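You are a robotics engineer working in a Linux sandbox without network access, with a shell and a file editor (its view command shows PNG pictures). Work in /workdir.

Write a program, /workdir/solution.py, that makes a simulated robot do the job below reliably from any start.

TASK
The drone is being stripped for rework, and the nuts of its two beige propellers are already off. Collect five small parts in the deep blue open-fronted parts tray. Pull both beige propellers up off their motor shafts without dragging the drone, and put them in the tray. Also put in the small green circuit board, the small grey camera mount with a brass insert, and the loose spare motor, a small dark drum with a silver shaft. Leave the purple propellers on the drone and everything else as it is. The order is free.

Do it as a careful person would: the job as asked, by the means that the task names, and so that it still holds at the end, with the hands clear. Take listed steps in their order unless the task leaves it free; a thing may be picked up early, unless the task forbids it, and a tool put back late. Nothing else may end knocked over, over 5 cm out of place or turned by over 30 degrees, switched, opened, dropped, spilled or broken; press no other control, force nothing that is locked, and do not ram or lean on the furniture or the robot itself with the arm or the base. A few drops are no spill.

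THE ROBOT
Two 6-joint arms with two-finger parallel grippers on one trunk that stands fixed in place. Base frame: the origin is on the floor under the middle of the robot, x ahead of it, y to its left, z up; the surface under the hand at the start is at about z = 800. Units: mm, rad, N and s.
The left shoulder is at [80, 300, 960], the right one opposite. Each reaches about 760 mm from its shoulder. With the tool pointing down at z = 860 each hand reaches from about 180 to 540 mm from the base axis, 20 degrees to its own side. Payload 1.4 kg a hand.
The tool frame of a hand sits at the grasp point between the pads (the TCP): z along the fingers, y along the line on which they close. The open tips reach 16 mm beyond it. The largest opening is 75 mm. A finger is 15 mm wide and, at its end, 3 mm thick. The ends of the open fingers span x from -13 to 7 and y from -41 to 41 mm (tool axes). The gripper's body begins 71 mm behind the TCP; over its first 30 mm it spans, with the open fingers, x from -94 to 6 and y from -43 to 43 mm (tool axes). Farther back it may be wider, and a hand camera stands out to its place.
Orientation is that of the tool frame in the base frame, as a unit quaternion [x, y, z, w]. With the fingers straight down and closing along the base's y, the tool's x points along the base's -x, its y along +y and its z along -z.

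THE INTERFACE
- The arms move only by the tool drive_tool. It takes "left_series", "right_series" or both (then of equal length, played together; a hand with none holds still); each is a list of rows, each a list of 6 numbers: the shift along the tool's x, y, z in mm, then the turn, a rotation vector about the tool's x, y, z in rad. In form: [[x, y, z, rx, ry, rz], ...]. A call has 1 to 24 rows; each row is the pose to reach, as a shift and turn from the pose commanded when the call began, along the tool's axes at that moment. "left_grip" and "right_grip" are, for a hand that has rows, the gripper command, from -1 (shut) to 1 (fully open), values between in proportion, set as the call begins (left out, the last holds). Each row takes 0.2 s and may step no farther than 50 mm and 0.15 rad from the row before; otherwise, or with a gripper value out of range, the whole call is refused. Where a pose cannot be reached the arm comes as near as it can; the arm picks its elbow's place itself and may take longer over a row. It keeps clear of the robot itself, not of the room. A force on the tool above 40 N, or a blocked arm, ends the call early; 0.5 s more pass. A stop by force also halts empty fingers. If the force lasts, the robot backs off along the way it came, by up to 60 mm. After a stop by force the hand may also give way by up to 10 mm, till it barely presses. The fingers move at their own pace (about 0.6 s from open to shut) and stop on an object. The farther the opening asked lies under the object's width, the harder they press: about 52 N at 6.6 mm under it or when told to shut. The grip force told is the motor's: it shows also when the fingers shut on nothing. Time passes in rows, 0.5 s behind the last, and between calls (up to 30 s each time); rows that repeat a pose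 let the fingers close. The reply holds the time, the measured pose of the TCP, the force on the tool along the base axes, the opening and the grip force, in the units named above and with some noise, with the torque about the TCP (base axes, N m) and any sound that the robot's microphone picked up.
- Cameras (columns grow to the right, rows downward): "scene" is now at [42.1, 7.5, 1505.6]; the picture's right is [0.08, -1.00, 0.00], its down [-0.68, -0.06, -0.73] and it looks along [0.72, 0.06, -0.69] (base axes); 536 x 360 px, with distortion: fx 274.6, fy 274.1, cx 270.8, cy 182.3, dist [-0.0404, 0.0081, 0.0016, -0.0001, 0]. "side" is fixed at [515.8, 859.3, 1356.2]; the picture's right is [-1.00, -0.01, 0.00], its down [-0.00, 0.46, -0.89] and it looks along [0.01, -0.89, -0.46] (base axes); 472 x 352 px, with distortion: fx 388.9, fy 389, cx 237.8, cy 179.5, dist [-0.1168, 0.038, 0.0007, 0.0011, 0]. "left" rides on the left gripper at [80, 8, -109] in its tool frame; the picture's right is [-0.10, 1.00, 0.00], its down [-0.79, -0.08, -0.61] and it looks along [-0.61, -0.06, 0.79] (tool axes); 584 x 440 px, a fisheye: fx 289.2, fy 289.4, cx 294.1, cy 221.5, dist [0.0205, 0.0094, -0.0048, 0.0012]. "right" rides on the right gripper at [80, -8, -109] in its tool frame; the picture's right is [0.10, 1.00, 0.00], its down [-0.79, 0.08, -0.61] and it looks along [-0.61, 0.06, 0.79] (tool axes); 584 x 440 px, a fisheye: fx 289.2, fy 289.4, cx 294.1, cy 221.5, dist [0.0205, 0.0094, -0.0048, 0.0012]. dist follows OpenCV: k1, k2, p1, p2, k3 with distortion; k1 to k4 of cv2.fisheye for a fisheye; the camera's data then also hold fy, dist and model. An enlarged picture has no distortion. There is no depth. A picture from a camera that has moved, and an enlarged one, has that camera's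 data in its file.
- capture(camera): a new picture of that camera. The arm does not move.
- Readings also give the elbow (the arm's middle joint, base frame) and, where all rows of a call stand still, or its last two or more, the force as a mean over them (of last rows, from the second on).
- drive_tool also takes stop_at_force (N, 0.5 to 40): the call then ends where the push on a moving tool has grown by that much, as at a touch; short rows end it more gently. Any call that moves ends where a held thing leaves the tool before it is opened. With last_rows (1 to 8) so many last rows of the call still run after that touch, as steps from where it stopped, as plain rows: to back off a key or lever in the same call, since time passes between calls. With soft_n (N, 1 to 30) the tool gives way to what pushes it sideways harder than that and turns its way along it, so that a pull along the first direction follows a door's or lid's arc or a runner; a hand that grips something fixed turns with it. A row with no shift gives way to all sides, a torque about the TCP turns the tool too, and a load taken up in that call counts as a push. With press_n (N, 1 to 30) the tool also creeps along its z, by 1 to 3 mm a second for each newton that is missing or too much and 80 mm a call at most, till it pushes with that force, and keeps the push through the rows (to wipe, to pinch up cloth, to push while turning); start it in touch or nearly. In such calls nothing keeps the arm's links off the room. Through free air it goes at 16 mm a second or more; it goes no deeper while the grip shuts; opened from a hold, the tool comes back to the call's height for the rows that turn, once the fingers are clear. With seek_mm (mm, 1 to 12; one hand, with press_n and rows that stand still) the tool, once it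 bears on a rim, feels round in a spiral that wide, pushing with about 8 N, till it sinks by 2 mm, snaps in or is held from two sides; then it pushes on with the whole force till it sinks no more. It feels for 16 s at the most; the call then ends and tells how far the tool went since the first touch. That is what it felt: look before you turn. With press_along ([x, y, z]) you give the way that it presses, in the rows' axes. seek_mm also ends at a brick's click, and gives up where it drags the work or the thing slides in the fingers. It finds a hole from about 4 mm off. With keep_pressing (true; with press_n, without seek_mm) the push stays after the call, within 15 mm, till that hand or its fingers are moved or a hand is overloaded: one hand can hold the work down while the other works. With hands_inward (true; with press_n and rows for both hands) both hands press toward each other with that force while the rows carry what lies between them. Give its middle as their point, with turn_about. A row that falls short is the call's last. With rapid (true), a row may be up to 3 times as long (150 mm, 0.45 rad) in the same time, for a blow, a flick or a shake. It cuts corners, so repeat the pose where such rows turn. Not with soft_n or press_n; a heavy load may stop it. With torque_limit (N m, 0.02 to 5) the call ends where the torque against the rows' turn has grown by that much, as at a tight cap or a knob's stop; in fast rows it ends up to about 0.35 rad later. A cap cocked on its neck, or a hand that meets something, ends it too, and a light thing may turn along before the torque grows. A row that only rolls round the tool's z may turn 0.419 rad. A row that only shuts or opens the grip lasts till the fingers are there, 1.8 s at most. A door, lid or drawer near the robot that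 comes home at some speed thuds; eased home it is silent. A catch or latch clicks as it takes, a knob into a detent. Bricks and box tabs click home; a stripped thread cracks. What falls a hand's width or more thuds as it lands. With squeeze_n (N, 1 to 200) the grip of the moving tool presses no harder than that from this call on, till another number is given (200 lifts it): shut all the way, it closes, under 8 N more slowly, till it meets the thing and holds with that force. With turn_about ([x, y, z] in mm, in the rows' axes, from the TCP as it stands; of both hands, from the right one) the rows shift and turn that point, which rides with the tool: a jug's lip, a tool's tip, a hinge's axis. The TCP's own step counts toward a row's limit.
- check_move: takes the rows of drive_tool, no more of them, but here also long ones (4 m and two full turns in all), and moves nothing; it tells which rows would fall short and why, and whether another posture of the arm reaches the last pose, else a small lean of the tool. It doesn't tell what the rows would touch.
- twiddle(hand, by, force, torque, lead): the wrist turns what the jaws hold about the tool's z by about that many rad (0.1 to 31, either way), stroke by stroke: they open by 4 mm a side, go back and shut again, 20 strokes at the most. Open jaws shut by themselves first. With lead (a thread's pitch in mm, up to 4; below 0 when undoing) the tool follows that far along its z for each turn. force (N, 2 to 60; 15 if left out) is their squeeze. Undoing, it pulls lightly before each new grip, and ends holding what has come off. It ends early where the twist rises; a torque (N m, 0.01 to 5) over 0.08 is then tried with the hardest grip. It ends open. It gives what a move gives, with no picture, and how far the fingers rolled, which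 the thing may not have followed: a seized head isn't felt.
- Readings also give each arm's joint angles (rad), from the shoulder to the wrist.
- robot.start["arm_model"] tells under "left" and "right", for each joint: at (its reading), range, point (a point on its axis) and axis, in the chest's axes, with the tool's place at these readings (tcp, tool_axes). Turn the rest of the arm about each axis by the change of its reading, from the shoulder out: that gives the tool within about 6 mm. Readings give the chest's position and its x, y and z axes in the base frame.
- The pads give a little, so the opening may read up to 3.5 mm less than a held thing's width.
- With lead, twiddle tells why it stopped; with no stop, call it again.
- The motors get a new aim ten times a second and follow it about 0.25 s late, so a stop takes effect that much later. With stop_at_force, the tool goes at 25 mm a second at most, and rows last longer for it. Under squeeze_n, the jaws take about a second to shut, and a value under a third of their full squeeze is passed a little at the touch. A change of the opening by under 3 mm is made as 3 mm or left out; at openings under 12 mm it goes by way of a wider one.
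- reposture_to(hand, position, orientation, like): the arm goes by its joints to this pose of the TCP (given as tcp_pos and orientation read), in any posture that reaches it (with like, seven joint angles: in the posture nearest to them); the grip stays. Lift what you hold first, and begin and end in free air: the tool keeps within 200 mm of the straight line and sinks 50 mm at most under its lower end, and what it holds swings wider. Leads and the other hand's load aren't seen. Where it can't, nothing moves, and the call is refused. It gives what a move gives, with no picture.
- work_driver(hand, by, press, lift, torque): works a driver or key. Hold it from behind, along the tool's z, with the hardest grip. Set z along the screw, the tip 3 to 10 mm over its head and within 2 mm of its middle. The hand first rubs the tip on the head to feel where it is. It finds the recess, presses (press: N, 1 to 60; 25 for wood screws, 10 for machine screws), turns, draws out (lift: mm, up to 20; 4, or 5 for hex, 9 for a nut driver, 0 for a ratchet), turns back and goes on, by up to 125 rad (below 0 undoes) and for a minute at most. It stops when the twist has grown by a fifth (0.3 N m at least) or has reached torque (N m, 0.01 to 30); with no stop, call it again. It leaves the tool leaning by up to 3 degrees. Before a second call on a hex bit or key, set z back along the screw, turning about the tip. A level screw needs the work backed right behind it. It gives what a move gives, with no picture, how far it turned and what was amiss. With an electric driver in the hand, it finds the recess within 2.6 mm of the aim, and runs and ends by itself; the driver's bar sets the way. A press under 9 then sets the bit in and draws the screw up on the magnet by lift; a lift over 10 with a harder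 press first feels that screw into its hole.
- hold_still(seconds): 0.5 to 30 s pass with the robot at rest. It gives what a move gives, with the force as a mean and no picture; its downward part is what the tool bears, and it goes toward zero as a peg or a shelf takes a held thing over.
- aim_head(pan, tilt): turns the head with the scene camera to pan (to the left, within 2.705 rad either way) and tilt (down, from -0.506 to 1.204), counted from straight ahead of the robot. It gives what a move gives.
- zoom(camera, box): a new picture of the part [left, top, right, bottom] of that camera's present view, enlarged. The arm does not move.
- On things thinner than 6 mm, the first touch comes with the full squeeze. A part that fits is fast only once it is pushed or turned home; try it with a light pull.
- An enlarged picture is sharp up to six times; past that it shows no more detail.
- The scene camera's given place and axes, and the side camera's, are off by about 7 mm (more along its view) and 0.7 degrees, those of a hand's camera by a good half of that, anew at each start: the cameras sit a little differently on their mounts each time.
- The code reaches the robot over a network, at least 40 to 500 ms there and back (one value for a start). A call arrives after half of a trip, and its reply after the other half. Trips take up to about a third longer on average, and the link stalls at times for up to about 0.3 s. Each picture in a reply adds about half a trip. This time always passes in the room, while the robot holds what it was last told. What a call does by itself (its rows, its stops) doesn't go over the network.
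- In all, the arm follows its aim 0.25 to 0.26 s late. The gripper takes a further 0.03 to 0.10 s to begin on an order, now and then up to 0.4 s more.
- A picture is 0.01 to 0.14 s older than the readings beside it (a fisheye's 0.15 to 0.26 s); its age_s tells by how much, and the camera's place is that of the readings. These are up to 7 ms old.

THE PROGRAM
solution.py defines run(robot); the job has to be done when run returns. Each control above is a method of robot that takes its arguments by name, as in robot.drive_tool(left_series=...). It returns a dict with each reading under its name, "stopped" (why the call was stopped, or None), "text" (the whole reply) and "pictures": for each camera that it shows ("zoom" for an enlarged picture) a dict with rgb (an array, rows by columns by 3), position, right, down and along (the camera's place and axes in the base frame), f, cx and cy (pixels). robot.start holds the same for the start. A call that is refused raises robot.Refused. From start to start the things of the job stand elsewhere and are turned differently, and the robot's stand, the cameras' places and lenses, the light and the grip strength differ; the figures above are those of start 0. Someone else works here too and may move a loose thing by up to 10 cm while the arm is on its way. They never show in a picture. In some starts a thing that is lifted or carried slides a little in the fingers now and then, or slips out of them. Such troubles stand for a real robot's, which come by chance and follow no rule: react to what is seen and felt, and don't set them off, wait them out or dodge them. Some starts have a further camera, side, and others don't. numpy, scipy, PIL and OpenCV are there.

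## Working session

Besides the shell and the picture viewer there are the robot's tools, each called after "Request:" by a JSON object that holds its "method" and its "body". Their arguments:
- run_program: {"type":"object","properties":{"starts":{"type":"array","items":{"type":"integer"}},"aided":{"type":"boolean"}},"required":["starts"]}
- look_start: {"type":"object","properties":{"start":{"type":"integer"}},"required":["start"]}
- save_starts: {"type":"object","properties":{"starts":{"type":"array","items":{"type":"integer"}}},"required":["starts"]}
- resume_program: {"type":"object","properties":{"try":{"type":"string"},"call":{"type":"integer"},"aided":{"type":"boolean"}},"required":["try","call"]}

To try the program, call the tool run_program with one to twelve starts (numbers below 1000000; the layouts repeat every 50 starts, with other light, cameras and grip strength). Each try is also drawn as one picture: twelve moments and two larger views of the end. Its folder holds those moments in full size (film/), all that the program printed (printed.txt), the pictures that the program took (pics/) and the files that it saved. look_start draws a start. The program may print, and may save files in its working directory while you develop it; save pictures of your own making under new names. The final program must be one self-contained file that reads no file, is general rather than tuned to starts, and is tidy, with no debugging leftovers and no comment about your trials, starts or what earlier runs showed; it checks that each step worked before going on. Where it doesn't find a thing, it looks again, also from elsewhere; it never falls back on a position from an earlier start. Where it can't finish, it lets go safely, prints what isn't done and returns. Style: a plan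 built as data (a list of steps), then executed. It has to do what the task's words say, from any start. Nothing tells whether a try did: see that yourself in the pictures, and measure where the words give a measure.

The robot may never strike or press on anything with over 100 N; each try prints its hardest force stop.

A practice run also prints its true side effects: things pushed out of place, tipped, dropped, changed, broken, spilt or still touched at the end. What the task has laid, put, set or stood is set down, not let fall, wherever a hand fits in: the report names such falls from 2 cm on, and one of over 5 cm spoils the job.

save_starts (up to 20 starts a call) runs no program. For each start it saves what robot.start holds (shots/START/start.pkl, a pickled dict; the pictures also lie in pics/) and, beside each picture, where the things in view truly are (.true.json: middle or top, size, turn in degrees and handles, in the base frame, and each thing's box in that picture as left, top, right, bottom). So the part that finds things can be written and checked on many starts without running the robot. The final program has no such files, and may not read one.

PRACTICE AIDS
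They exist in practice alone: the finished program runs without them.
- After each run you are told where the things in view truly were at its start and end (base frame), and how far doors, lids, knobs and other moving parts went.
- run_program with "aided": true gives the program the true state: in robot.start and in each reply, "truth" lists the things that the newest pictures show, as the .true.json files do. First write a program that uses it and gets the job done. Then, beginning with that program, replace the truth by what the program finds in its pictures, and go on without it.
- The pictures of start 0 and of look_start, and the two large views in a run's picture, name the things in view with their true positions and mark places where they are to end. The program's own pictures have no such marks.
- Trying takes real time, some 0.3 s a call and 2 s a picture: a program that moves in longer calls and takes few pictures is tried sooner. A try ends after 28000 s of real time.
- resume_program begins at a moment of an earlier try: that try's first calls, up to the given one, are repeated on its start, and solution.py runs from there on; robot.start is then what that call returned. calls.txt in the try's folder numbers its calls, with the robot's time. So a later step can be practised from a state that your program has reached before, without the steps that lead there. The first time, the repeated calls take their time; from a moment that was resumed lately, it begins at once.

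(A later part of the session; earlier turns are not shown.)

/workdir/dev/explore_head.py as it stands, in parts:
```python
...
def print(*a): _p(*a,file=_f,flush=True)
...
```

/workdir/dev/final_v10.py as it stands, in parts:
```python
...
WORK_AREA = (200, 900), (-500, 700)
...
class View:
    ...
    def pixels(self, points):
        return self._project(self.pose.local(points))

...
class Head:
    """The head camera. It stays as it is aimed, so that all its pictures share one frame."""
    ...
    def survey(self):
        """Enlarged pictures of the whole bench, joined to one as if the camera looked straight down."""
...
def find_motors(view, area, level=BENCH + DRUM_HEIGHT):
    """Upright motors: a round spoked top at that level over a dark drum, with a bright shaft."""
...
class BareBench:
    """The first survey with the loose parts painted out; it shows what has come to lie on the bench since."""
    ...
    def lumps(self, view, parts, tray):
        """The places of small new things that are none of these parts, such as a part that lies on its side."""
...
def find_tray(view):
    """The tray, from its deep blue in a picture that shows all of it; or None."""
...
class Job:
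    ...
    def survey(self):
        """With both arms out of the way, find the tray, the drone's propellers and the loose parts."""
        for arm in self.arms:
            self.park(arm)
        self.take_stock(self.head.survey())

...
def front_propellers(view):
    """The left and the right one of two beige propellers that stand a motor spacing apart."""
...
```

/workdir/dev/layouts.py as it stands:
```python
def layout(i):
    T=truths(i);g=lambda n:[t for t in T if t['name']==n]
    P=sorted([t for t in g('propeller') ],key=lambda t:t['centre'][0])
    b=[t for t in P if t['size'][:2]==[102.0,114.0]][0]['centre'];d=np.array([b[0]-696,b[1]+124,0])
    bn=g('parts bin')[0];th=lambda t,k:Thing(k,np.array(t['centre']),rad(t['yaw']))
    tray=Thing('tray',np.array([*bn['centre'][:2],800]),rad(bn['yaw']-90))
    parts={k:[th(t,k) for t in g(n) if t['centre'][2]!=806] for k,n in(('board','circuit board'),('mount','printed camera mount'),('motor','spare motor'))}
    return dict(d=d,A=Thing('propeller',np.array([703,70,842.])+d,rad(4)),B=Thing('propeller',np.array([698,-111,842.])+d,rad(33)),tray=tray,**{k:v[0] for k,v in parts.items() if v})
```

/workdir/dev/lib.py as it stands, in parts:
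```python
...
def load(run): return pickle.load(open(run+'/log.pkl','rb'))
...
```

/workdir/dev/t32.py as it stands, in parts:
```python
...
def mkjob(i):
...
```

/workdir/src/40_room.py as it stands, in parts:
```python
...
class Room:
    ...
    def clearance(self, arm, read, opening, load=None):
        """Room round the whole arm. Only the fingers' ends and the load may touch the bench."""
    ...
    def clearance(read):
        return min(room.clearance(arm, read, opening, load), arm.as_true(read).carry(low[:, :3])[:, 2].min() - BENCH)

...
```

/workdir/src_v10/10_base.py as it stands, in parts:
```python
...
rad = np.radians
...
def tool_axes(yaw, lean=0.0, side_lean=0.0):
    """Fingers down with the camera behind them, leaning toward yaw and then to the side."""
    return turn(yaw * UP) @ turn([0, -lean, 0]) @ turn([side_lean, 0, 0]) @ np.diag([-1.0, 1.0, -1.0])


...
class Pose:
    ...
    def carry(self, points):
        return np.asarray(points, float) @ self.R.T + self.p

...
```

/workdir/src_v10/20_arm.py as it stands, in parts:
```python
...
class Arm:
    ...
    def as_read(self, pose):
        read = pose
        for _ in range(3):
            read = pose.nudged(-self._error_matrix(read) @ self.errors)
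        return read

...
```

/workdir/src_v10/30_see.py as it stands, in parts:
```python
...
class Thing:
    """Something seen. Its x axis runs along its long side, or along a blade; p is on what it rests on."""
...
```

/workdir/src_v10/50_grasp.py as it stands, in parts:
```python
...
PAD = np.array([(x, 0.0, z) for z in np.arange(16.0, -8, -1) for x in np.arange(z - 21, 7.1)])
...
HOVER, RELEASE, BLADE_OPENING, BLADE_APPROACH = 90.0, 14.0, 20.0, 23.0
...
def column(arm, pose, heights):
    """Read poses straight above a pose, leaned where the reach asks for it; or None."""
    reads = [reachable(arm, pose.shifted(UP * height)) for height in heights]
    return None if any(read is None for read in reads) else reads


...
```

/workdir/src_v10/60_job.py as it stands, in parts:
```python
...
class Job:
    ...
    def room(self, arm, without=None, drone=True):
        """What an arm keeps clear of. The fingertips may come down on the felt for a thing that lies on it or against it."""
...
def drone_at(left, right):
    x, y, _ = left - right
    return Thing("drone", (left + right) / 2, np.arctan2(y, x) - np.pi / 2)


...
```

```bash
cd /workdir && cat src/70_skills.py | head -260
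```

```text
# ---------------------------------------------------------------- handling parts

def stays(thing, seen):
    """Take in a new sighting; tells whether it is close to the one before."""
    close = np.linalg.norm(seen.p - thing.p) < 10 and abs(seen.yaw - thing.yaw) < rad(10)
    thing.p, thing.yaw = seen.p, seen.yaw
    return close


def approach(job, arm, thing):
    """Bring the open hand close over a loose thing, following it if it is moved; gives the grip."""
    def still_good(hold):
        return stays(thing, job.look_for(arm, thing)) and arm.slack(arm.as_read(thing.pose @ hold)) > 0.04

    for _ in range(4):
        grip = top_grip(arm, thing, job.room(arm, thing))
        if not grip:
            raise Trouble(f"the {arm.side} hand has no way to the {thing.kind}")
        hold = thing.pose.inverse() @ grip.pose
        dbg("grip", thing.kind, arm.side, "lean", round(np.degrees(np.arccos(-grip.pose.R[2, 2]))), grip.width, grip.opening, round(grip.score))  # dev
        job.travel(arm, reachable(arm, grip.pose.shifted(HOVER * UP)), grip.opening)
        if still_good(hold):
            pose = thing.pose @ hold
            arm.glide(column(arm, pose, [65, 42]))
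            if still_good(hold):
                return replace(grip, pose=thing.pose @ hold)
            arm.glide(column(arm, pose, [HOVER]))
    raise Trouble(f"the {thing.kind} does not stay put")


def grasp(job, arm, thing, grip):
    """Lower the open hand round a loose thing and shut it."""
    part, pose = thing.part, grip.pose
    job.last_places[thing.kind] = thing.p
    for _ in range(3):
        arm.glide(column(arm, pose, [26, 14]), 8.0)
        arm.lean_on(pose, 7)
        dbg("lean", pose.local(arm.pose().p))  # dev
        arm.relax(part.press)
        miss = pose.local(arm.pose().p)
        dbg("down", miss, T(arm, thing.kind))  # dev
        if np.hypot(miss[0], miss[1] / 2) < part.aim_tolerance:
            break
    else:
        arm.mishaps.append(pose)
        raise Trouble(f"the fingers do not come down round the {thing.kind}")
    width = arm.grip(0, part.squeeze, 8)
    dbg("shut", width, pose.local(arm.pose().p), T(arm, thing.kind))  # dev
    if abs(width - grip.width) > part.width_tolerance:
        arm.grip(grip.opening)
        arm.mishaps.append(pose)
        raise Trouble(f"the fingers missed the {thing.kind}")
    job.loose = [other for other in job.loose if other is not thing]
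    job.held[arm.side] = Held(thing, pose.inverse() @ thing.pose, width)
    del job.last_places[thing.kind]


def tray_spot(job, held):
    place = tray_place(job.left, held, job.tray, job.heap, job.room(job.left))
    if not place:
        raise Trouble("no room for the hand in the tray")
    return place


def lowest_way_in(job, place):
    """The way to a place that keeps the load lowest, above all over the other parts: its rows up to the tray, and within."""
    arm, held, ways = job.left, job.held["left"], []

    def hazard(read):
        load = arm.as_true(read).carry(held.pose.p)
        return max(load[2] - BENCH - 40, 0) * (1 if job.in_tray(load, 20) else 0.1)

    for gate, *inside in tray_entries(arm, held, job.tray, job.heap, place, job.room(arm)):
        with contextlib.suppress(Trouble):
            ways.append((job.way(arm, gate), inside))
    if not ways:
        raise Trouble("no way into the tray")
    dbg("ways", [(len(a), len(b), round(b[0].p[2] - BENCH), round(sum(map(hazard, a + b)))) for a, b in ways])  # dev
    return min(ways, key=lambda way: sum(map(hazard, way[0] + way[1])))


def put_in_tray(job, place):
    """Carry what the left hand holds up to the tray, see that the tray is still there, and set it down inside."""
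    arm, held, pose = job.left, job.held["left"], job.tray.pose @ place
    outside, inside = lowest_way_in(job, place)
    dbg("tray", place.p, "tilt", np.degrees(np.arccos(min(1, (place.R @ held.level)[2]))).round(), "rows", len(outside), len(inside), "t", arm.reply["clock"])  # dev
    arm.glide(outside, 38.0)
    job.check_held(arm)
    if job.tray_moved() and job.tray_doubts < 2:
        job.tray_doubts += 1
        raise Trouble("the tray does not seem to be where it was")
    job.tray_doubts = 0
    arm.glide(inside, 45.0)
    dbg("in", pose.twist_to(arm.pose()) * [1, 1, 1, 57, 57, 57], arm.opening(), "t", arm.reply["clock"], T(arm, held.kind))  # dev
    arm.glide(column(arm, pose, [18, 10]))
    arm.lean_on(pose, 3)
    dbg("placed", pose.twist_to(arm.pose()) * [1, 1, 1, 57, 57, 57], arm.opening(), T(arm, held.kind))  # dev
    job.check_held(arm)
    arm.grip(held.width + RELEASE)
    del job.held["left"]
    job.heap.add(held.laid(place))
    job.placed[held.kind] += 1
    arm.glide(column(arm, pose, [25, 50, 85, 120, TRAY_HEIGHT + 30]))
    dbg("out", T(arm, held.kind))  # dev
    if not job.shows_in_tray(arm, held.laid(pose)):
        raise Trouble(f"the {held.kind} does not show where it was set down")


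def clear_spots(job, arm, thing, sliding=False):
    """Bare places on the bench from which the left hand can take a thing, the best first.

    For sliding it there the way has to be straight and free, and a place on the way to a better one will do.
    """
    radius = np.linalg.norm(thing.part.shape[:, :2], axis=1).max()
    spots = level_grid(*WORK_AREA, BENCH, 10.0).reshape(-1, 3)
    reach, own_reach = (np.linalg.norm((spots - one.root)[:, :2], axis=1) for one in (job.left, arm))
    ahead = job.drone.pose.local(spots)[:, 0]
    things = Room([outline_box(other) for other in job.loose if other is not thing]
                  + [box(job.tray, (-118, 118), (-75, 75), BENCH + TRAY_HEIGHT)])
    spare = things.gaps(as_balls(spots)) - radius
    fit = (ahead > BENCH_EDGE + 15 + radius) & (reach > 280) & (own_reach < 680)
    score = np.minimum(spare, 75) - np.maximum(reach - 480, 0) - 0.3 * abs(ahead + 230)
    if sliding:
        gaps = np.array([things.gaps(as_balls(thing.p + share * (spots - thing.p))) for share in np.linspace(0, 1, 15)])
        length = np.linalg.norm(spots - thing.p, axis=1)
        fit &= (gaps > np.minimum(gaps[0], radius) - 3).all(0) & (length > 30)
        fit &= ahead < max(-100 - radius, job.drone.pose.local(thing.p)[0])
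        score -= 0.3 * length
    else:
        fit &= (spare > 15) & (ahead < -100 - radius) & (reach < 580)
    return [spot.p for spot in distinct([Thing("spot", spots[i], score=score[i]) for i in np.flatnonzero(fit)], 28)[:40]]


def slide_out(job, thing):
    """Slide a flat thing that no hand can grip where it lies into the open, with shut fingertips on its middle."""
    for arm in job.arms if thing.part.slide_height else ():
        way = slide_way(arm, thing, clear_spots(job, arm, thing, sliding=True), job.room(arm, thing))
        if way:
            break
    else:
        raise Trouble(f"no hand has a way to the {thing.kind}")
    (pose, shift), planned = way, thing.p
    dbg("slide", thing.kind, arm.side, thing.p, shift, "z", pose.R[:, 2], "x", pose.R[:, 0], T(arm, thing.kind))  # dev
    job.park(arm.partner)
    job.travel(arm, reachable(arm, pose.shifted(HOVER * UP)), 0)
    if not stays(thing, job.look_for(arm, thing)):
        raise Trouble(f"the {thing.kind} has moved")
    pose = pose.shifted(thing.p - planned - 2 * shift / np.linalg.norm(shift))
    arm.glide(column(arm, pose, [65, 42]))
    job.look(arm)
    arm.glide(column(arm, pose, [26, 14]), 8.0)
    arm.settle(pose.shifted(4 * UP))
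    dbg("over", arm.pose().p - pose.p, T(arm, thing.kind))  # dev
    arm.mishaps.append(pose)
    aim = pose.shifted(-4 * heading(arm.bearing(pose.p)) - 14 * UP)  # a pressing hand gives way outward
    arm.lean_on(aim, 0)
    dbg("on", arm.pose().p - pose.p, T(arm, thing.kind))  # dev
    arm.glide([read for step in aim.line_to(aim.shifted(shift), 20.0) for read in column(arm, step, [0]) or []], 8.0, touching=True)
    dbg("slid", arm.pose().p - pose.p - shift, T(arm, thing.kind))  # dev
    arm.glide(column(arm, pose.shifted(shift), [20, 50]), touching=True)
    dbg("off", T(arm, thing.kind))  # dev
    job.survey()


def set_down(job, arm):
    """Lay what a hand holds on a clear part of the bench, so that the left hand can take it from above."""
    held = job.held[arm.side]
    job.park(arm.partner)
    still_things = Room(job.room(arm).boxes)
    poses = bench_places(arm, held, clear_spots(job, arm, held.thing), job.room(arm))
    pose = next((pose for pose in poses if top_grip(job.left, held.laid(pose), still_things)), None)
    if not pose:
        raise Trouble(f"no room on the bench for the {held.kind}")
    dbg("set down at", pose.p, "pitch", np.degrees(np.arcsin(-pose.R[2, 2])).round(), "tilt", np.degrees(np.arccos(min(1, (pose.R @ held.level)[2]))).round())  # dev
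    job.travel(arm, arm.as_read(pose.shifted(60 * UP)))
    job.look(arm)
    arm.glide(column(arm, pose, [35]))
    arm.glide(column(arm, pose, [18, 8]))
    arm.lean_on(pose, 0)
    dbg("laid", pose.twist_to(arm.pose()) * [1, 1, 1, 57, 57, 57], arm.opening(), T(arm, held.kind))  # dev
    arm.grip(held.width + 12)
    del job.held[arm.side]
    job.last_places[held.kind] = pose.p
    back = pose.shifted(-32 * pose.R[:, 2])
    arm.glide([arm.as_read(back)], 6.0, touching=True)
    dbg("back", T(arm, held.kind))  # dev
    arm.glide(column(arm, back, [50]))


def collect(job, kind):
    """Get one more part of this kind into the tray, which only the left hand reaches."""
    left = job.left
    for side, held in list(job.held.items()):
        if side == "right" or held.by_blade or held.kind != kind:
            set_down(job, getattr(job, side))
            job.survey()
    if "left" in job.held:
        return put_in_tray(job, tray_spot(job, job.held["left"]))
    if kind == "propeller" and job.stowed(kind) + len(job.mounted) >= WANTED[kind]:
        raise Trouble("no propeller is off the drone")
    if not job.on_bench(kind) or job.on_bench(kind).toppled:
        search(job, kind)
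    thing = job.on_bench(kind)
    lost, job.lost_over_tray = job.lost_over_tray, None
    if not thing and lost == kind:
        print(f"The {kind} was lost over the tray and is not on the bench, so it is taken to have fallen in.")
        del job.last_places[kind]
        job.placed[kind] += 1
    elif not thing:
        raise Trouble(f"the {kind} is not to be seen")
    elif top_grip(left, thing, job.room(left, thing)):
        job.park(job.right)
        grip = approach(job, left, thing)
        place = tray_spot(job, Held(thing, grip.pose.inverse() @ thing.pose, grip.width))
        grasp(job, left, thing, grip)
        put_in_tray(job, place)
    elif top_grip(job.right, thing, job.room(job.right, thing)):
        job.park(left)
        grasp(job, job.right, thing, approach(job, job.right, thing))
    else:
        slide_out(job, thing)


# ---------------------------------------------------------------- pulling a propeller

def drone_poses(job):
    """Each hand's pose on its propeller's blade or its bare motor, and its hold on the blade. The left one chooses first."""
    poses, holds, drone = {}, {}, Room(drone_boxes(job.drone))
    for arm in job.arms:
        propeller = job.mounted.get(arm.side)
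        room = job.room(arm, propeller, drone=False)
        if poses:
            room.balls = np.vstack([whole_arm(job.left, read, BLADE_OPENING) for read in column(job.left, poses[job.left], [0, 60]) or []]
                                   + [room.balls])
        if propeller:
            poses[arm], holds[arm] = blade_grip(arm, propeller, room, drone) or (None, None)
        else:
            poses[arm] = press_pose(arm, np.r_[job.seat(arm.side)[:2], BELL_LEVEL], room, drone)
        if not poses[arm]:
            raise Trouble(f"the {arm.side} hand has no way to the drone")
    return poses, holds


@contextlib.contextmanager
def blade_taken(job, arm, pose):
    """Grip the mounted propeller on this arm's side by a blade; afterwards let go, unless it has come off."""
    propeller = job.mounted[arm.side]  # dev
    dbg("blade", arm.side, pose.p - propeller.p, "pitch", np.degrees(np.arcsin(-pose.R[2, 2])).round(), "x", pose.R[:, 0], "gap", round(job.room(arm, propeller, False).clearance(arm, arm.as_read(pose), 20)))  # dev
    back = pose.shifted(-BLADE_APPROACH * pose.R[:, 2])
    job.travel(arm, reachable(arm, back.shifted(80 * UP)), BLADE_OPENING)
    job.look(arm)
    arm.glide(column(arm, back, [45, 20]))
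    job.look(arm)
    if not arm.settle(back):
        arm.mishaps.append(pose)
        raise Trouble(f"something keeps the {arm.side} hand from the blade")
    try:
        arm.glide([arm.as_read(pose)], 4.0, touching=True)
```

```bash
cd /workdir && cat src/50_grasp.py && ls runs/044_start46/pics | tail -22 && ls runs/044_start46/pics | head -40
```

```text
# ---------------------------------------------------------------- choosing grips and places

@dataclass
class Part:
    """A kind of part: its finder and least score, its shape as points, its grips as (point, heading, width),
    how far under the bench the shutting fingers aim, the hand's leans in degrees, the best first,
    and the height of its middle if a fingertip can slide it from there."""
    find: object
    least: float
    period: float
    shape: np.ndarray
    grips: list
    grip_height: float
    spares: tuple = (30, 18)
    squeeze: float = 30.0
    press: float = 2.0
    width_tolerance: float = 7.0
    aim_tolerance: float = 5.0
    to_front: float = 0.1
    leans: tuple = (0, -14, -7, 7, 14, 21, 28, 35, 42)
    slide_height: float = None


def slab(length, width, low, high):
    return np.array([(x, y, z) for x in spaced(-length / 2, length / 2, 8) for y in spaced(-width / 2, width / 2, 8)
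                     for z in (low, high)])


def drum(radius, low, high):
    return np.vstack([r * RING[::3] + z * UP for r in (radius / 2, radius) for z in (low, high)])


QUARTERS, ALL_ROUND, CENTRE = np.arange(4) * np.pi / 2, rad(np.arange(0, 360, 15)), np.zeros(3)
BLADES = np.vstack([(slab(56, 12, 1.5, 5.5) + [37, 0, 0]) @ turn(a * UP).T for a in THIRDS])
PARTS = {
    "board": Part(find_boards, 0.0, np.pi / 2, slab(36, 36, 0, 3), [(CENTRE, a, 36.0) for a in QUARTERS], 3.0,
                  press=4.5, to_front=-0.05, slide_height=3.0),
    "mount": Part(find_mounts, 0.7, np.pi, np.vstack([slab(44, 32, 0, 4), drum(6, 4, 15)]),
                  [(CENTRE, a, width) for a, width in zip(QUARTERS, (32.0, 44.0) * 2)], 4.0, press=3.5, slide_height=16.0),
    "motor": Part(find_motors, 0.9, 1e-9, np.vstack([drum(DRUM_RADIUS, 0, DRUM_HEIGHT), drum(2.5, DRUM_HEIGHT, 33)]),
                  [(CENTRE, a, 28.0) for a in ALL_ROUND], DRUM_HEIGHT, squeeze=45.0),
    "propeller": Part(find_propellers, 0.3, 2 * np.pi / 3, np.vstack([drum(6.5, 0, HUB_HEIGHT), BLADES]),
                      [(0.5 * heading(a), a, 13.0) for a in THIRDS], 5.0,
                      spares=(62, 50), squeeze=20.0, press=1.5, width_tolerance=2.6, aim_tolerance=2.5, to_front=0.0,
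                      leans=(35, 28, 42), slide_height=HUB_HEIGHT),
}
TOPPLED = Part(None, 0.0, 1e-9, drum(25, 0, 28), [(CENTRE, a, 35.0) for a in ALL_ROUND], 16.0,
               spares=(40, 32), squeeze=40.0, width_tolerance=25.0, aim_tolerance=6.0)
PAD = np.array([(x, 0.0, z) for z in np.arange(16.0, -8, -1) for x in np.arange(z - 21, 7.1)])
SHUT_TIP = np.array([(x, y, 16.0) for x in (-5, 7) for y in (-3, 3)])
TRAY_WALLS = Room(tray_boxes(Thing("tray", UP * BENCH)), trunk=False)
HOVER, RELEASE, BLADE_OPENING, BLADE_APPROACH = 90.0, 14.0, 20.0, 23.0


@dataclass
class Grip:
    """The hand's pose on a thing, the thing's width there, and the opening to come and go with."""
    pose: Pose
    width: float
    opening: float
    score: float


class Held:
    """A thing in a hand: its pose, shape (load) and own up (level) in the hand's frame."""

    def __init__(self, thing, pose, width, by_blade=False):
        self.thing, self.kind, self.pose, self.width, self.by_blade = thing, thing.kind, pose, width, by_blade
        self.load, self.level = as_balls(pose.carry(thing.part.shape)), pose.R[:, 2]

    def laid(self, pose):
        """How the thing lies, at the bench's level, once the hand has let it go at this pose."""
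        rest = pose @ self.pose
        return replace(self.thing, p=np.r_[rest.p[:2], BENCH], yaw=rest.yaw)


def outline_box(thing):
    low, high = thing.part.shape.min(0), thing.part.shape.max(0)
    return box(thing, (low[0], high[0]), (low[1], high[1]), thing.p[2] + high[2])


def column(arm, pose, heights):
    """Read poses straight above a pose, leaned where the reach asks for it; or None."""
    reads = [reachable(arm, pose.shifted(UP * height)) for height in heights]
    return None if any(read is None for read in reads) else reads


def top_grip(arm, thing, room):
    """The best grip from above with the fingertips on the bench; or None."""
    part, best = thing.part, None
    for (point, angle, width), lean in itertools.product(part.grips, rad(part.leans)):
        R = tool_axes(thing.yaw + angle, lean)
        pad = PAD @ R.T
        tip = pad[:, 2].min()
        middle = pad[pad[:, 2] < tip + part.grip_height].mean(0)
        pose = Pose(thing.pose.carry(point) - [middle[0], middle[1], tip], R)
        slack = arm.slack(arm.as_read(pose))
        reads = column(arm, pose, (0, 30, 60, HOVER)) if slack > 0.1 else None
        if not reads or room.clearance(arm, reads[0], width) < 0:
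            continue
        seen = room.in_sight((arm.as_true(reads[-1]) @ arm.camera).p, thing.p + 20 * RING[::6])
        for spare in part.spares:
            gap = min(room.clearance(arm, read, width + spare) for read in reads)
            score = (min(gap, 16) + spare / 6 - 20 * abs(lean - rad(part.leans[0])) + 20 * min(slack, 0.4) - width / 6
                     + 8 * seen - arm.doubt(pose))
            if gap > 3 and (best is None or score > best.score):
                best = Grip(pose, width, width + spare, score)
    return best


def slide_way(arm, thing, goals, room):
    """The pose of shut fingertips on a thing's middle, and the shift to the first goal that they can slide it to; or None."""
    def gap(poses):
        reads = [reachable(arm, pose, rad(9 if pose.p[2] < BENCH + 50 else 30)) for pose in poses]
        return min(room.clearance(arm, read, 0) if read else -np.inf for read in reads)

    options = []
    for yaw, lean, side in itertools.product(ALL_ROUND[::2], rad(np.arange(-14, 57, 14)), rad(np.arange(-30, 31, 15))):
        R = tool_axes(yaw, lean, side)
        tip = SHUT_TIP @ R.T
        pose = Pose(thing.p + thing.part.slide_height * UP - tip[tip[:, 2] < tip[:, 2].min() + 1].mean(0), R)
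        if arm.slack(arm.as_read(pose)) > 0.1:
            least = gap([pose.shifted(height * UP) for height in (0, 30, 60, HOVER)])
            options += [(min(least, 16) - 8 * abs(lean) - 12 * abs(side) - arm.doubt(pose), pose)] * int(least > 3)
    poses = [pose for _, pose in sorted(options, key=lambda option: -option[0])[:12]]
    for goal, pose in itertools.product(goals, poses):
        end = pose.shifted((goal - thing.p) * [1, 1, 0])
        if gap([end]) > 3 and gap(pose.line_to(end, 20.0) + [end.shifted(50 * UP)]) > 3:
            return pose, end.p - pose.p
    return None


def on_blade(point, angle, pitch, sweep, flip, sign):
    """The hand's pose on the two faces of a blade with this heading and pitch, coming from its high edge."""
    y, z = flip * UP, np.array([-np.sin(sweep), -sign * np.cos(sweep), 0])
    R = turn(angle * UP) @ turn([sign * pitch, 0, 0]) @ np.array([np.cross(y, z), y, z]).T
    return Pose(point + UP * HUB_HEIGHT / 2 - R @ [-1, 0, 5], R)


def blade_grip(arm, propeller, room, drone):
    """The hand's pose to take a mounted propeller by a blade's faces, and its pose on that blade once it is off; or None.

    Where room is short, the fingers may lie a little askew of the blade.
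    """
    def cost(radius, askew, steeper, sweep):
        return 0.4 * (42 - radius) + 25 * abs(askew) + 40 * abs(steeper) + 6 * abs(sweep)

    best, best_score = None, -np.inf
    options = itertools.product((42, 35), rad([0, -10 * arm.sign]), rad([0, -6, 6]), rad(np.arange(-37.5, 46, 7.5)))
    for radius, askew, steeper, sweep in sorted(options, key=lambda option: cost(*option)):
        if best_score > 20 - cost(radius, askew, steeper, sweep):
            break
        for angle, flip in itertools.product(THIRDS, (1, -1)):
            point = radius * heading(angle)
            pose = propeller.pose @ on_blade(point + 1.5 * UP, angle + askew, BLADE_PITCH + steeper, sweep, flip, arm.sign)
            if arm.slack(pose) < -0.2:
                continue
            back = -BLADE_APPROACH * pose.R[:, 2]
            reads = [arm.as_read(pose.shifted(shift)) for shift in (0, back, 30 * UP, back + 40 * UP)]
            slack = min(map(arm.slack, reads))
            if slack > 0.02 and min(drone.clearance(arm, read, BLADE_OPENING) for read in reads) > 0:
                gap = min(room.clearance(arm, read, BLADE_OPENING) for read in reads)
                score = min(gap, 16) + 20 * min(slack, 0.2) - cost(radius, askew, steeper, sweep) - arm.doubt(pose)
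                if gap > -8 and score > best_score:
                    best = pose, on_blade(point, angle, BLADE_PITCH, sweep - arm.sign * askew, flip, arm.sign)
                    best_score = score
    return best


class Heap:
    """The heights of what lies in the tray, over the tray's own x and y."""

    CELL = 2.0

    def __init__(self):
        self.heights = np.full((161, 161), TRAY_FLOOR, np.float32)

    def _cells(self, points):
        cells = np.clip(np.round(points[..., :2] / self.CELL).astype(int) + 80, 0, 160)
        return cells[..., 0], cells[..., 1]

    def under(self, points):
        return self.heights[self._cells(points)]

    def add(self, thing):
        points = thing.pose.carry(thing.part.shape) - BENCH * UP
        points[:, 2] += np.median(self.under(points))
        tops = np.zeros_like(self.heights)
        np.maximum.at(tops, self._cells(points), points[:, 2])
        self.heights = np.maximum(self.heights, cv2.dilate(tops, disc(3)))


def tray_place(arm, held, tray, heap, room):
    """Where in the tray to let a part go, as the hand's pose in the tray's frame; or None.

    The tall parts go to the front end, which leaves the rest of the floor to the flat ones.
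    """
    load, opening = held.load[:, :3], held.width + RELEASE
    all_spots = level_grid((-96, 97), (-48, 49), 0, 8.0).reshape(-1, 1, 3)
    ends, rest = hand_shape(round(opening), arm.sign)
    balls, options = np.vstack([held.load, ends, rest]), []
    for half, yaw, lean, side in itertools.product((0, np.pi), rad([-14, 0, 14]), rad(np.arange(-24, 37, 12)), rad([-14, 0, 14])):
        R = tool_axes(half + yaw, lean, side)
        tilt = np.arccos(min((R @ held.level)[2], 1))
        if tilt > rad(32) or arm.slack(tray.pose @ Pose(20 * UP, R)) < -0.3:
            continue
        rough = carried(Pose(np.array([0, 0, BENCH + 40]), R), balls[::9])
        spots = all_spots[TRAY_WALLS.gaps((rough + np.pad(all_spots, ((0, 0), (0, 0), (0, 1)))).reshape(-1, 4)).reshape(-1, len(rough)).min(1) > 2]
        points = balls[:, :3] @ R.T + spots
        low = points[:, :len(load) + len(ends)]
        lift = (heap.under(low) - low[..., 2]).max(1)
        points[..., 2] += lift[:, None]
        middle = points[:, :len(load)].mean(1)
        fall = middle[:, 2] - TRAY_FLOOR - np.mean(load @ held.level - (load @ held.level).min())
        flat = np.c_[points.reshape(-1, 3) + UP * BENCH, np.tile(balls[:, 3], len(spots))]
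        gap = TRAY_WALLS.gaps(flat).reshape(-1, len(balls)).min(1)
        score = np.minimum(gap, 13) - 0.5 * fall - 4 * abs(side) - 12 * tilt ** 2 + held.thing.part.to_front * middle[:, 0]
        options += [(score[i], gap[i], Pose(spots[i, 0] + UP * lift[i], R)) for i in np.flatnonzero(gap > 7)]
    for _, gap, place in sorted(options, key=lambda option: -option[0]):
        pose = tray.pose @ place
        reads = column(arm, pose, np.arange(0, TRAY_HEIGHT + 30, 12)) if arm.slack(arm.as_read(pose)) > 0.05 else None
        if reads and all(room.clearance(arm, read, opening, held.load) > min(gap, 13) - 3 for read in reads):
            return place
    return None


def tray_entries(arm, held, tray, heap, place, room):
    """From each side of the tray, the lowest way in over its wall and down to just above a place, as read poses.

    The arm cuts corners, so it pauses before it goes down with a load that nearly fills the tray.
    """
    balls = np.vstack([held.load, *hand_shape(round(held.width), arm.sign)])
    pause = TRAY_WALLS.gaps(carried(place.shifted(BENCH * UP), held.load)).min() < 24
    for out in map(heading, QUARTERS):
        length = abs(out[:2]) @ [TRAY_LENGTH / 2, TRAY_WIDTH / 2] + 50 - out @ place.carry(held.pose.p)
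        line = [place.shifted(out * distance) for distance in spaced(0, length, 12)[::-1]]
        swept = np.vstack([carried(pose, balls) for pose in line])
        least = (heap.under(swept) - swept[:, 2]).max() + 15
        for height in np.arange(max(least, 60), TRAY_HEIGHT + 40, 8):
            if TRAY_WALLS.gaps(swept + [0, 0, BENCH + height - 9, 0]).min() > 9:
                reads = [reachable(arm, (tray.pose @ pose).shifted(height * UP)) for pose in line]
                if all(read and room.clearance(arm, read, held.width, held.load) > 9 for read in reads):
                    down = column(arm, tray.pose @ place, spaced(30, height, 42)[-1 if pause else -2::-1])
                    yield reads[:1] + thinned(reads[0], reads[1:], 45.0) + (down or [])
                    break


def press_pose(arm, seat, room, drone):
    """Shut fingertips on a bare motor's top, just before its shaft, coming as steeply as the reach allows; or None."""
    best, best_score = None, -np.inf
    for pitch, swing, roll in itertools.product(rad(np.arange(45, 19, -5)), rad([0, -15, 15]), (np.pi / 2, -np.pi / 2)):
        toward = arm.bearing(seat) + swing
        R = tool_axes(toward, np.pi / 2 - pitch) @ turn(roll * UP)
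        pose = Pose(seat - 8 * heading(toward) + 1.5 * UP - R @ [1, 0, 16], R)
        reads = [arm.as_read(pose.shifted(UP * height)) for height in (-15, 30, 0)]
        if min(map(arm.slack, reads)) > 0.03 and drone.clearance(arm, reads[1], 0) > 8:
            gap = min(room.clearance(arm, read, 0) for read in reads[1:])
            score = min(gap, 28) + 30 * pitch - 12 * abs(swing)
            if gap > 0 and score > best_score:
                best, best_score = pose, score
    return best


def bench_places(arm, held, spots, room):
    """For each spot that has one, the hand's best pose to set a load down there, about as level as it was."""
    middle, ends = held.load[:, :3].mean(0), hand_shape(round(held.width), arm.sign)[0]
    level = Rotation.align_vectors([UP], [held.level])[0].as_matrix()
    steeper = np.cross(level[:, 2], -UP)
    steeper = steeper / max(np.linalg.norm(steeper), 0.1)
    for spot in spots:
        best = None
        for yaw, tilt in itertools.product(ALL_ROUND, rad([0, 8, 13, 18])):
            R = turn(yaw * UP) @ turn(steeper * tilt) @ level
            lowest = (np.vstack([held.load, ends])[:, :3] @ R[2]).min()
            pose = Pose(np.r_[(spot - R @ middle)[:2], BENCH - lowest], R)
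            reads = [arm.as_read(pose.shifted(shift)) for shift in (0, 60 * UP, -30 * R[:, 2])]
            slack = min(map(arm.slack, reads))
            if slack > 0.05:
                gap = min(room.clearance(arm, read, held.width + 14, held.load) for read in reads)
                score = min(gap, 16) - 30 * tilt + 10 * min(slack, 0.4)
                if gap > 9 and (best is None or score > best[0]):
                    best = score, pose
        if best:
            yield best[1]
683_zoom.json
683_zoom.png
684_zoom.json
684_zoom.png
685_scene.json
685_scene.png
686_zoom.json
686_zoom.png
687_zoom.json
687_zoom.png
688_zoom.json
688_zoom.png
689_zoom.json
689_zoom.png
690_zoom.json
690_zoom.png
691_zoom.json
691_zoom.png
692_zoom.json
692_zoom.png
693_zoom.json
693_zoom.png
000_left.json
000_left.png
000_right.json
000_right.png
000_scene.json
000_scene.png
000_side.json
000_side.png
004_left.json
004_left.png
008_right.json
008_right.png
010_scene.json
010_scene.png
011_zoom.json
011_zoom.png
012_zoom.json
012_zoom.png
013_zoom.json
013_zoom.png
014_zoom.json
014_zoom.png
015_zoom.json
015_zoom.png
016_zoom.json
016_zoom.png
017_zoom.json
017_zoom.png
018_zoom.json
018_zoom.png
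019_scene.json
019_scene.png
020_zoom.json
020_zoom.png
021_zoom.json
021_zoom.png
022_zoom.json
022_zoom.png
023_zoom.json
023_zoom.png
```

```bash
cd /workdir && grep -l "top_grip" dev/t*.py | tail -3 && f=$(grep -l "top_grip" dev/t*.py | tail -1) && cat $f | head -40; ls shots | head -30 | tr '\n' ' '; grep -n "def tool_axes" -A8 src/*.py; grep -n "def reachable" -A16 src/*.py; sed -n 1,139p src/40_room.py | grep -n "def drone_boxes" -A22
```

```text
dev/t71.py
dev/t72.py
dev/t78.py
import sys
__name__='x'
exec(open('/workdir/dev/t32.py').read())
rng=np.random.default_rng(0)
for kind,top in (('motor',0),('motor',1),('board',0),('mount',0),('propeller',0)):
    res=[]
    for i in range(0,29,4):
        job,L=mkjob(i)
        for _ in range(5):
            p=job.drone.pose.carry([rng.uniform(-112,-60),rng.uniform(0,430),0]);p[2]=BENCH
            if job.in_tray(p,30): continue
            t=Thing(kind,p,rng.uniform(0,6),toppled=bool(top))
            res.append(any(top_grip(a,t,job.room(a,t)) for a in job.arms))
    print(kind,top,len(res),np.mean(res).round(2),flush=True)
0 1 10 11 12 13 14 15 16 17 18 19 2 20 21 22 23 24 25 26 27 28 3 4 5 6 7 8 9 src/10_base.py:54:def tool_axes(yaw, lean=0.0, side_lean=0.0):
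src/10_base.py-55-    """Fingers down with the camera behind them, leaning toward yaw and then to the side."""
src/10_base.py-56-    return turn(yaw * UP) @ turn([0, -lean, 0]) @ turn([side_lean, 0, 0]) @ np.diag([-1.0, 1.0, -1.0])
src/10_base.py-57-
src/10_base.py-58-
src/10_base.py-59-@dataclass
src/10_base.py-60-class Pose:
src/10_base.py-61-    p: np.ndarray
src/10_base.py-62-    R: np.ndarray
src/40_room.py:106:def reachable(arm, pose, most=rad(30), slack=0.0):
src/40_room.py-107-    """The read pose for this pose, leaned outward as little as brings it within reach; or None."""
src/40_room.py-108-    axis = np.cross(unit((pose.p - arm.root) * [1, 1, 0]), UP)
src/40_room.py-109-    read = arm.as_read(pose)
src/40_room.py-110-    for lean in np.arange(0, most + 1e-6, rad(1.5)):
src/40_room.py-111-        leaned = read.nudged(np.r_[0, 0, 0, axis * lean])
src/40_room.py-112-        if arm.slack(leaned) > slack:
src/40_room.py-113-            return leaned
src/40_room.py-114-    return None
src/40_room.py-115-
src/40_room.py-116-
src/40_room.py-117-def free_way(arm, start, goal, room, opening, load=None):
src/40_room.py-118-    """Read poses from one read pose to another, arched over whatever is in the way; or None."""
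src/40_room.py-119-    first, last = np.clip(arm.joints(start), JOINT_LOW, JOINT_HIGH), arm.joints(goal)
src/40_room.py-120-    ends = hand_shape(round(opening), arm.sign)[0]
src/40_room.py-121-    low = ends if load is None else np.vstack([ends, load])
src/40_room.py-122-
67:def drone_boxes(drone, felt_edge=FELT_EDGE):
68-    """The drone, its mat and the cluttered back of the bench; the origin is midway between the front motors."""
69-    motors = [box(drone, (-14, 14), (y - 14, y + 14), BENCH + 54) for y in (-MOTOR_SPACING / 2, MOTOR_SPACING / 2)]
70-    return motors + [box(drone, x, y, BENCH + top) for x, y, top in (
71-        ((felt_edge, 400), (-900, 900), 12), ((-28, 200), (-115, 115), 26), ((-15, 200), (-20, 20), 60),
72-        ((10, 200), (-25, 25), 102), ((70, 210), (-160, 160), 58), ((-10, 400), (240, 900), 85),
73-        ((-90, 400), (385, 900), 12), ((-90, 400), (440, 900), 50), ((-90, 400), (-900, -320), 85))]
74-
75-
76-class Room:
77-    """Upright boxes, and the balls of the other arm, that an arm keeps clear of."""
78-
79-    def __init__(self, boxes=(), balls=None, trunk=True):
80-        self.boxes = np.array([[0, 0, 0, 185, 420, BENCH + 100]] * trunk + list(boxes), float)
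81-        self.balls = balls
82-
83-    def gaps(self, balls):
84-        x, y, yaw, half_x, half_y, top = self.boxes.T[:, :, None]
85-        dx, dy = balls[:, 0] - x, balls[:, 1] - y
86-        out = np.array([abs(dx * np.cos(yaw) + dy * np.sin(yaw)) - half_x,
87-                        abs(dy * np.cos(yaw) - dx * np.sin(yaw)) - half_y, balls[:, 2] - top])
88-        gaps = (np.linalg.norm(np.maximum(out, 0), axis=0) + np.minimum(out.max(0), 0)).min(0)
89-        if self.balls is not None:
```

```bash
cd /workdir && cat > dev/t80.py <<'EOF'
import sys,json,glob
__name__='x'
exec(open('/workdir/dev/final_v10.py').read())
from PIL import Image
A,B=map(int,sys.argv[1:3])
def pic(n):
    f=glob.glob(f'/workdir/runs/044_start46/pics/{n:03d}_*.png')[0];d=json.load(open(f[:-3]+'json'));d['rgb']=np.array(Image.open(f).convert('RGB'));return d
class Rep:
    def __init__(s,i): s.i=i-1
    def nxt(s,**kw): s.i+=1;p=pic(s.i);return {'pictures':{'scene':p,'zoom':p}}
    capture=zoom=nxt
    def aim_head(s,**k): pass
h=Head(Rep(A),0,0);a=h.survey();h.robot=Rep(B);b=h.survey()
tray=find_tray(a);bare=BareBench(a,[],tray);print(tray.p,np.degrees(tray.yaw),[t.p for t in front_propellers(a)],bare.lumps(b,[],tray),[(t.p,t.score) for t in find_motors(b,WORK_AREA)][:3])
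u,w=b.pixels(np.array([600,250,805.])).astype(int)
out=np.hstack([np.clip(im[max(w-170,0):w+170,max(u-220,0):u+220],0,255).astype(np.uint8) for im in (a.rgb,b.rgb)])
cv2.imwrite('/workdir/view/m46.png',cv2.resize(out[...,::-1],None,fx=1.4,fy=1.4))
EOF
python3 dev/t80.py 19 685
```

```text
[484.37961099 383.81124168 800.        ] 111.49770274847847 [array([751.32925154,  65.28040407, 838.5       ]), array([ 750.21058174, -113.47816852,  838.5       ])] [array([872.2282479 ,  56.86778333, 800.        ]), array([ 868.3289262 , -100.01185913,  800.        ]), array([823.07094882,  70.70188433, 800.        ]), array([639.59599846, 272.5083604 , 800.        ]), array([638.00144345,  94.29626898, 800.        ]), array([542.89648422, -33.58045983, 800.        ]), array([463.12642216,  64.98974927, 800.        ])] []
```

View /workdir/view/m46.png

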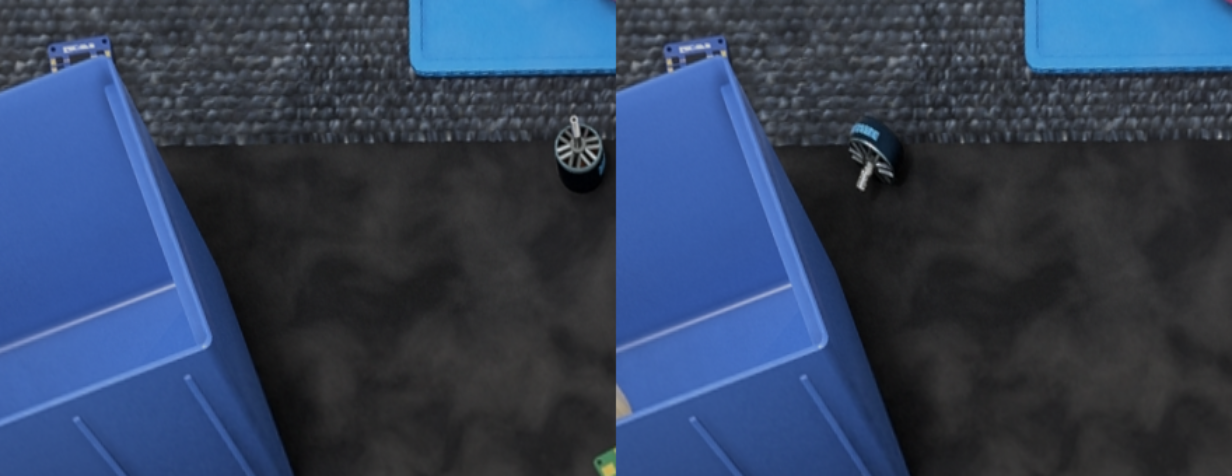

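```bash
cd /workdir && cat dev/t32.py | head -30; cat > dev/t81.py <<'EOF'
import sys,time
__name__='x'
exec(open('/workdir/dev/t32.py').read())
job,L=mkjob(0)
job.tray=Thing('tray',np.array([484.4,383.8,800.]),rad(111.5))
job.drone=drone_at(np.array([751.3,65.3,838.5]),np.array([750.2,-113.5,838.5]))
job.loose=[];job.mounted={}
t=Thing('motor',np.array([636.,272,800]),toppled=True)
def grip2(arm, thing, room, sides):
    part, best = thing.part, None
    out=[]
    for (point, angle, width), lean, side in itertools.product(part.grips, rad(part.leans), rad(sides)):
        R = tool_axes(thing.yaw + angle, lean, side)
        pad = PAD @ R.T
        tip = pad[:, 2].min()
        middle = pad[pad[:, 2] < tip + part.grip_height].mean(0)
        pose = Pose(thing.pose.carry(point) - [middle[0], middle[1], tip - abs(np.sin(side))*(width+32)/2], R)
        slack = arm.slack(arm.as_read(pose))
        reads = column(arm, pose, (0, 30, 60, HOVER)) if slack > 0.1 else None
        if not reads: continue
        out.append((round(min(room.clearance(arm, read, width + 32) for read in reads),1),round(np.degrees(angle)),round(np.degrees(lean)),round(np.degrees(side)),round(slack,2),[round(room.clearance(arm, read, width + 32)) for read in reads]))
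    return sorted(out,reverse=True)[:6]
for a in job.arms:
    for sides in ([0],[-20,-10,10,20]):
        t0=time.time()
        print(a.side,sides,*grip2(a,t,job.room(a,t),sides),round(time.time()-t0,1),sep='\n  ')
EOF
python3 dev/t81.py
```

```text
exec(open('/workdir/dev/lib.py').read());exec(open('/workdir/dev/layouts.py').read())
dbg=lambda *a:None
def mkjob(i):
    L=layout(i);job=Job(FakeRobot(i));job.tray=L['tray'];job.drone=drone_at(L['A'].p,L['B'].p)
    for t in (L['A'],L['B']): t.p[2]=838.5
    job.drone=drone_at(L['A'].p,L['B'].p)
    job.mounted={'left':L['A'],'right':L['B']};job.loose=[]
    job.left.reply=job.right.reply=r=dict(job.left.reply)
    for a in job.arms:
        P=a.links(PARKED[a.side])[0];r[a.side+'_tcp_pos']=P.p;r[a.side+'_orientation']=Rotation.from_matrix(P.R).as_quat();a.commanded=P
    return job,L
def desc(job,arm,pose):
    pr=job.mounted.get(arm.side);room=job.room(arm,pr,False);rd=arm.as_read(pose)
    q=arm.joints(rd);sl=min(arm.slack(arm.as_read(pose.shifted(h*UP))) for h in(0,30,60))
    return f"{'B%4d'%np.degrees(np.arctan2(*(pose.p-pr.p)[1::-1])) if pr else 'P'} hd {np.degrees(np.arctan2(*pose.R[1::-1,2])):4.0f} pit {np.degrees(np.arcsin(-pose.R[2,2])):2.0f} gap {room.clearance(arm,rd,20 if pr else 0):3.0f} sl {sl:.2f}"
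if __name__=='__main__':
  for i in range(29):
    job,L=mkjob(i);out=[f"{i:2d} d{L['d'][:2].astype(int)} T{(L['tray'].p-L['A'].p)[:2].astype(int)} {np.degrees(L['tray'].yaw)%360:3.0f}"]
    try:
        P=drone_poses(job);out+=[desc(job,a,P[a]) for a in job.arms]
    except Trouble as t: out.append(str(t))
    for side in('left','right'):
        m=job.mounted.pop(side)
        try: P=drone_poses(job);a=getattr(job,side);out.append(desc(job,a,P[a]))
        except Trouble as t: out.append(str(t))
        job.mounted[side]=m
    print(' | '.join(out),flush=True)
left
  [0]
  (np.float64(-7.1), 30, 28, 0, np.float64(0.13), [-7, -7, -7, 0])
  (np.float64(-7.5), 30, 35, 0, np.float64(0.43), [-7, -7, -7, 1])
  (np.float64(-8.2), 30, 42, 0, np.float64(0.64), [-8, -8, -8, -1])
  (np.float64(-8.9), 15, 28, 0, np.float64(0.25), [-9, -8, -1, 6])
  (np.float64(-9.6), 45, 42, 0, np.float64(0.42), [-10, -7, 0, 8])
  (np.float64(-9.7), 45, 35, 0, np.float64(0.2), [-10, -7, -3, 7])
  0.3
left
  [-20, -10, 10, 20]
  (np.float64(9.0), 270, -14, 20, np.float64(0.24), [9, 9, 9, 13])
  (np.float64(4.6), 270, -7, 20, np.float64(0.28), [5, 5, 6, 12])
  (np.float64(-0.3), 270, 0, 20, np.float64(0.32), [0, 0, 3, 11])
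  (np.float64(-0.6), 15, 42, 20, np.float64(0.41), [-1, -1, 4, 10])
  (np.float64(-2.8), 300, 14, 20, np.float64(0.29), [-3, 11, 30, 35])
  (np.float64(-4.3), 30, 42, 10, np.float64(0.37), [-4, -3, 1, 9])
  1.4
right
  [0]
  0.1
right
  [-20, -10, 10, 20]
  0.4
```

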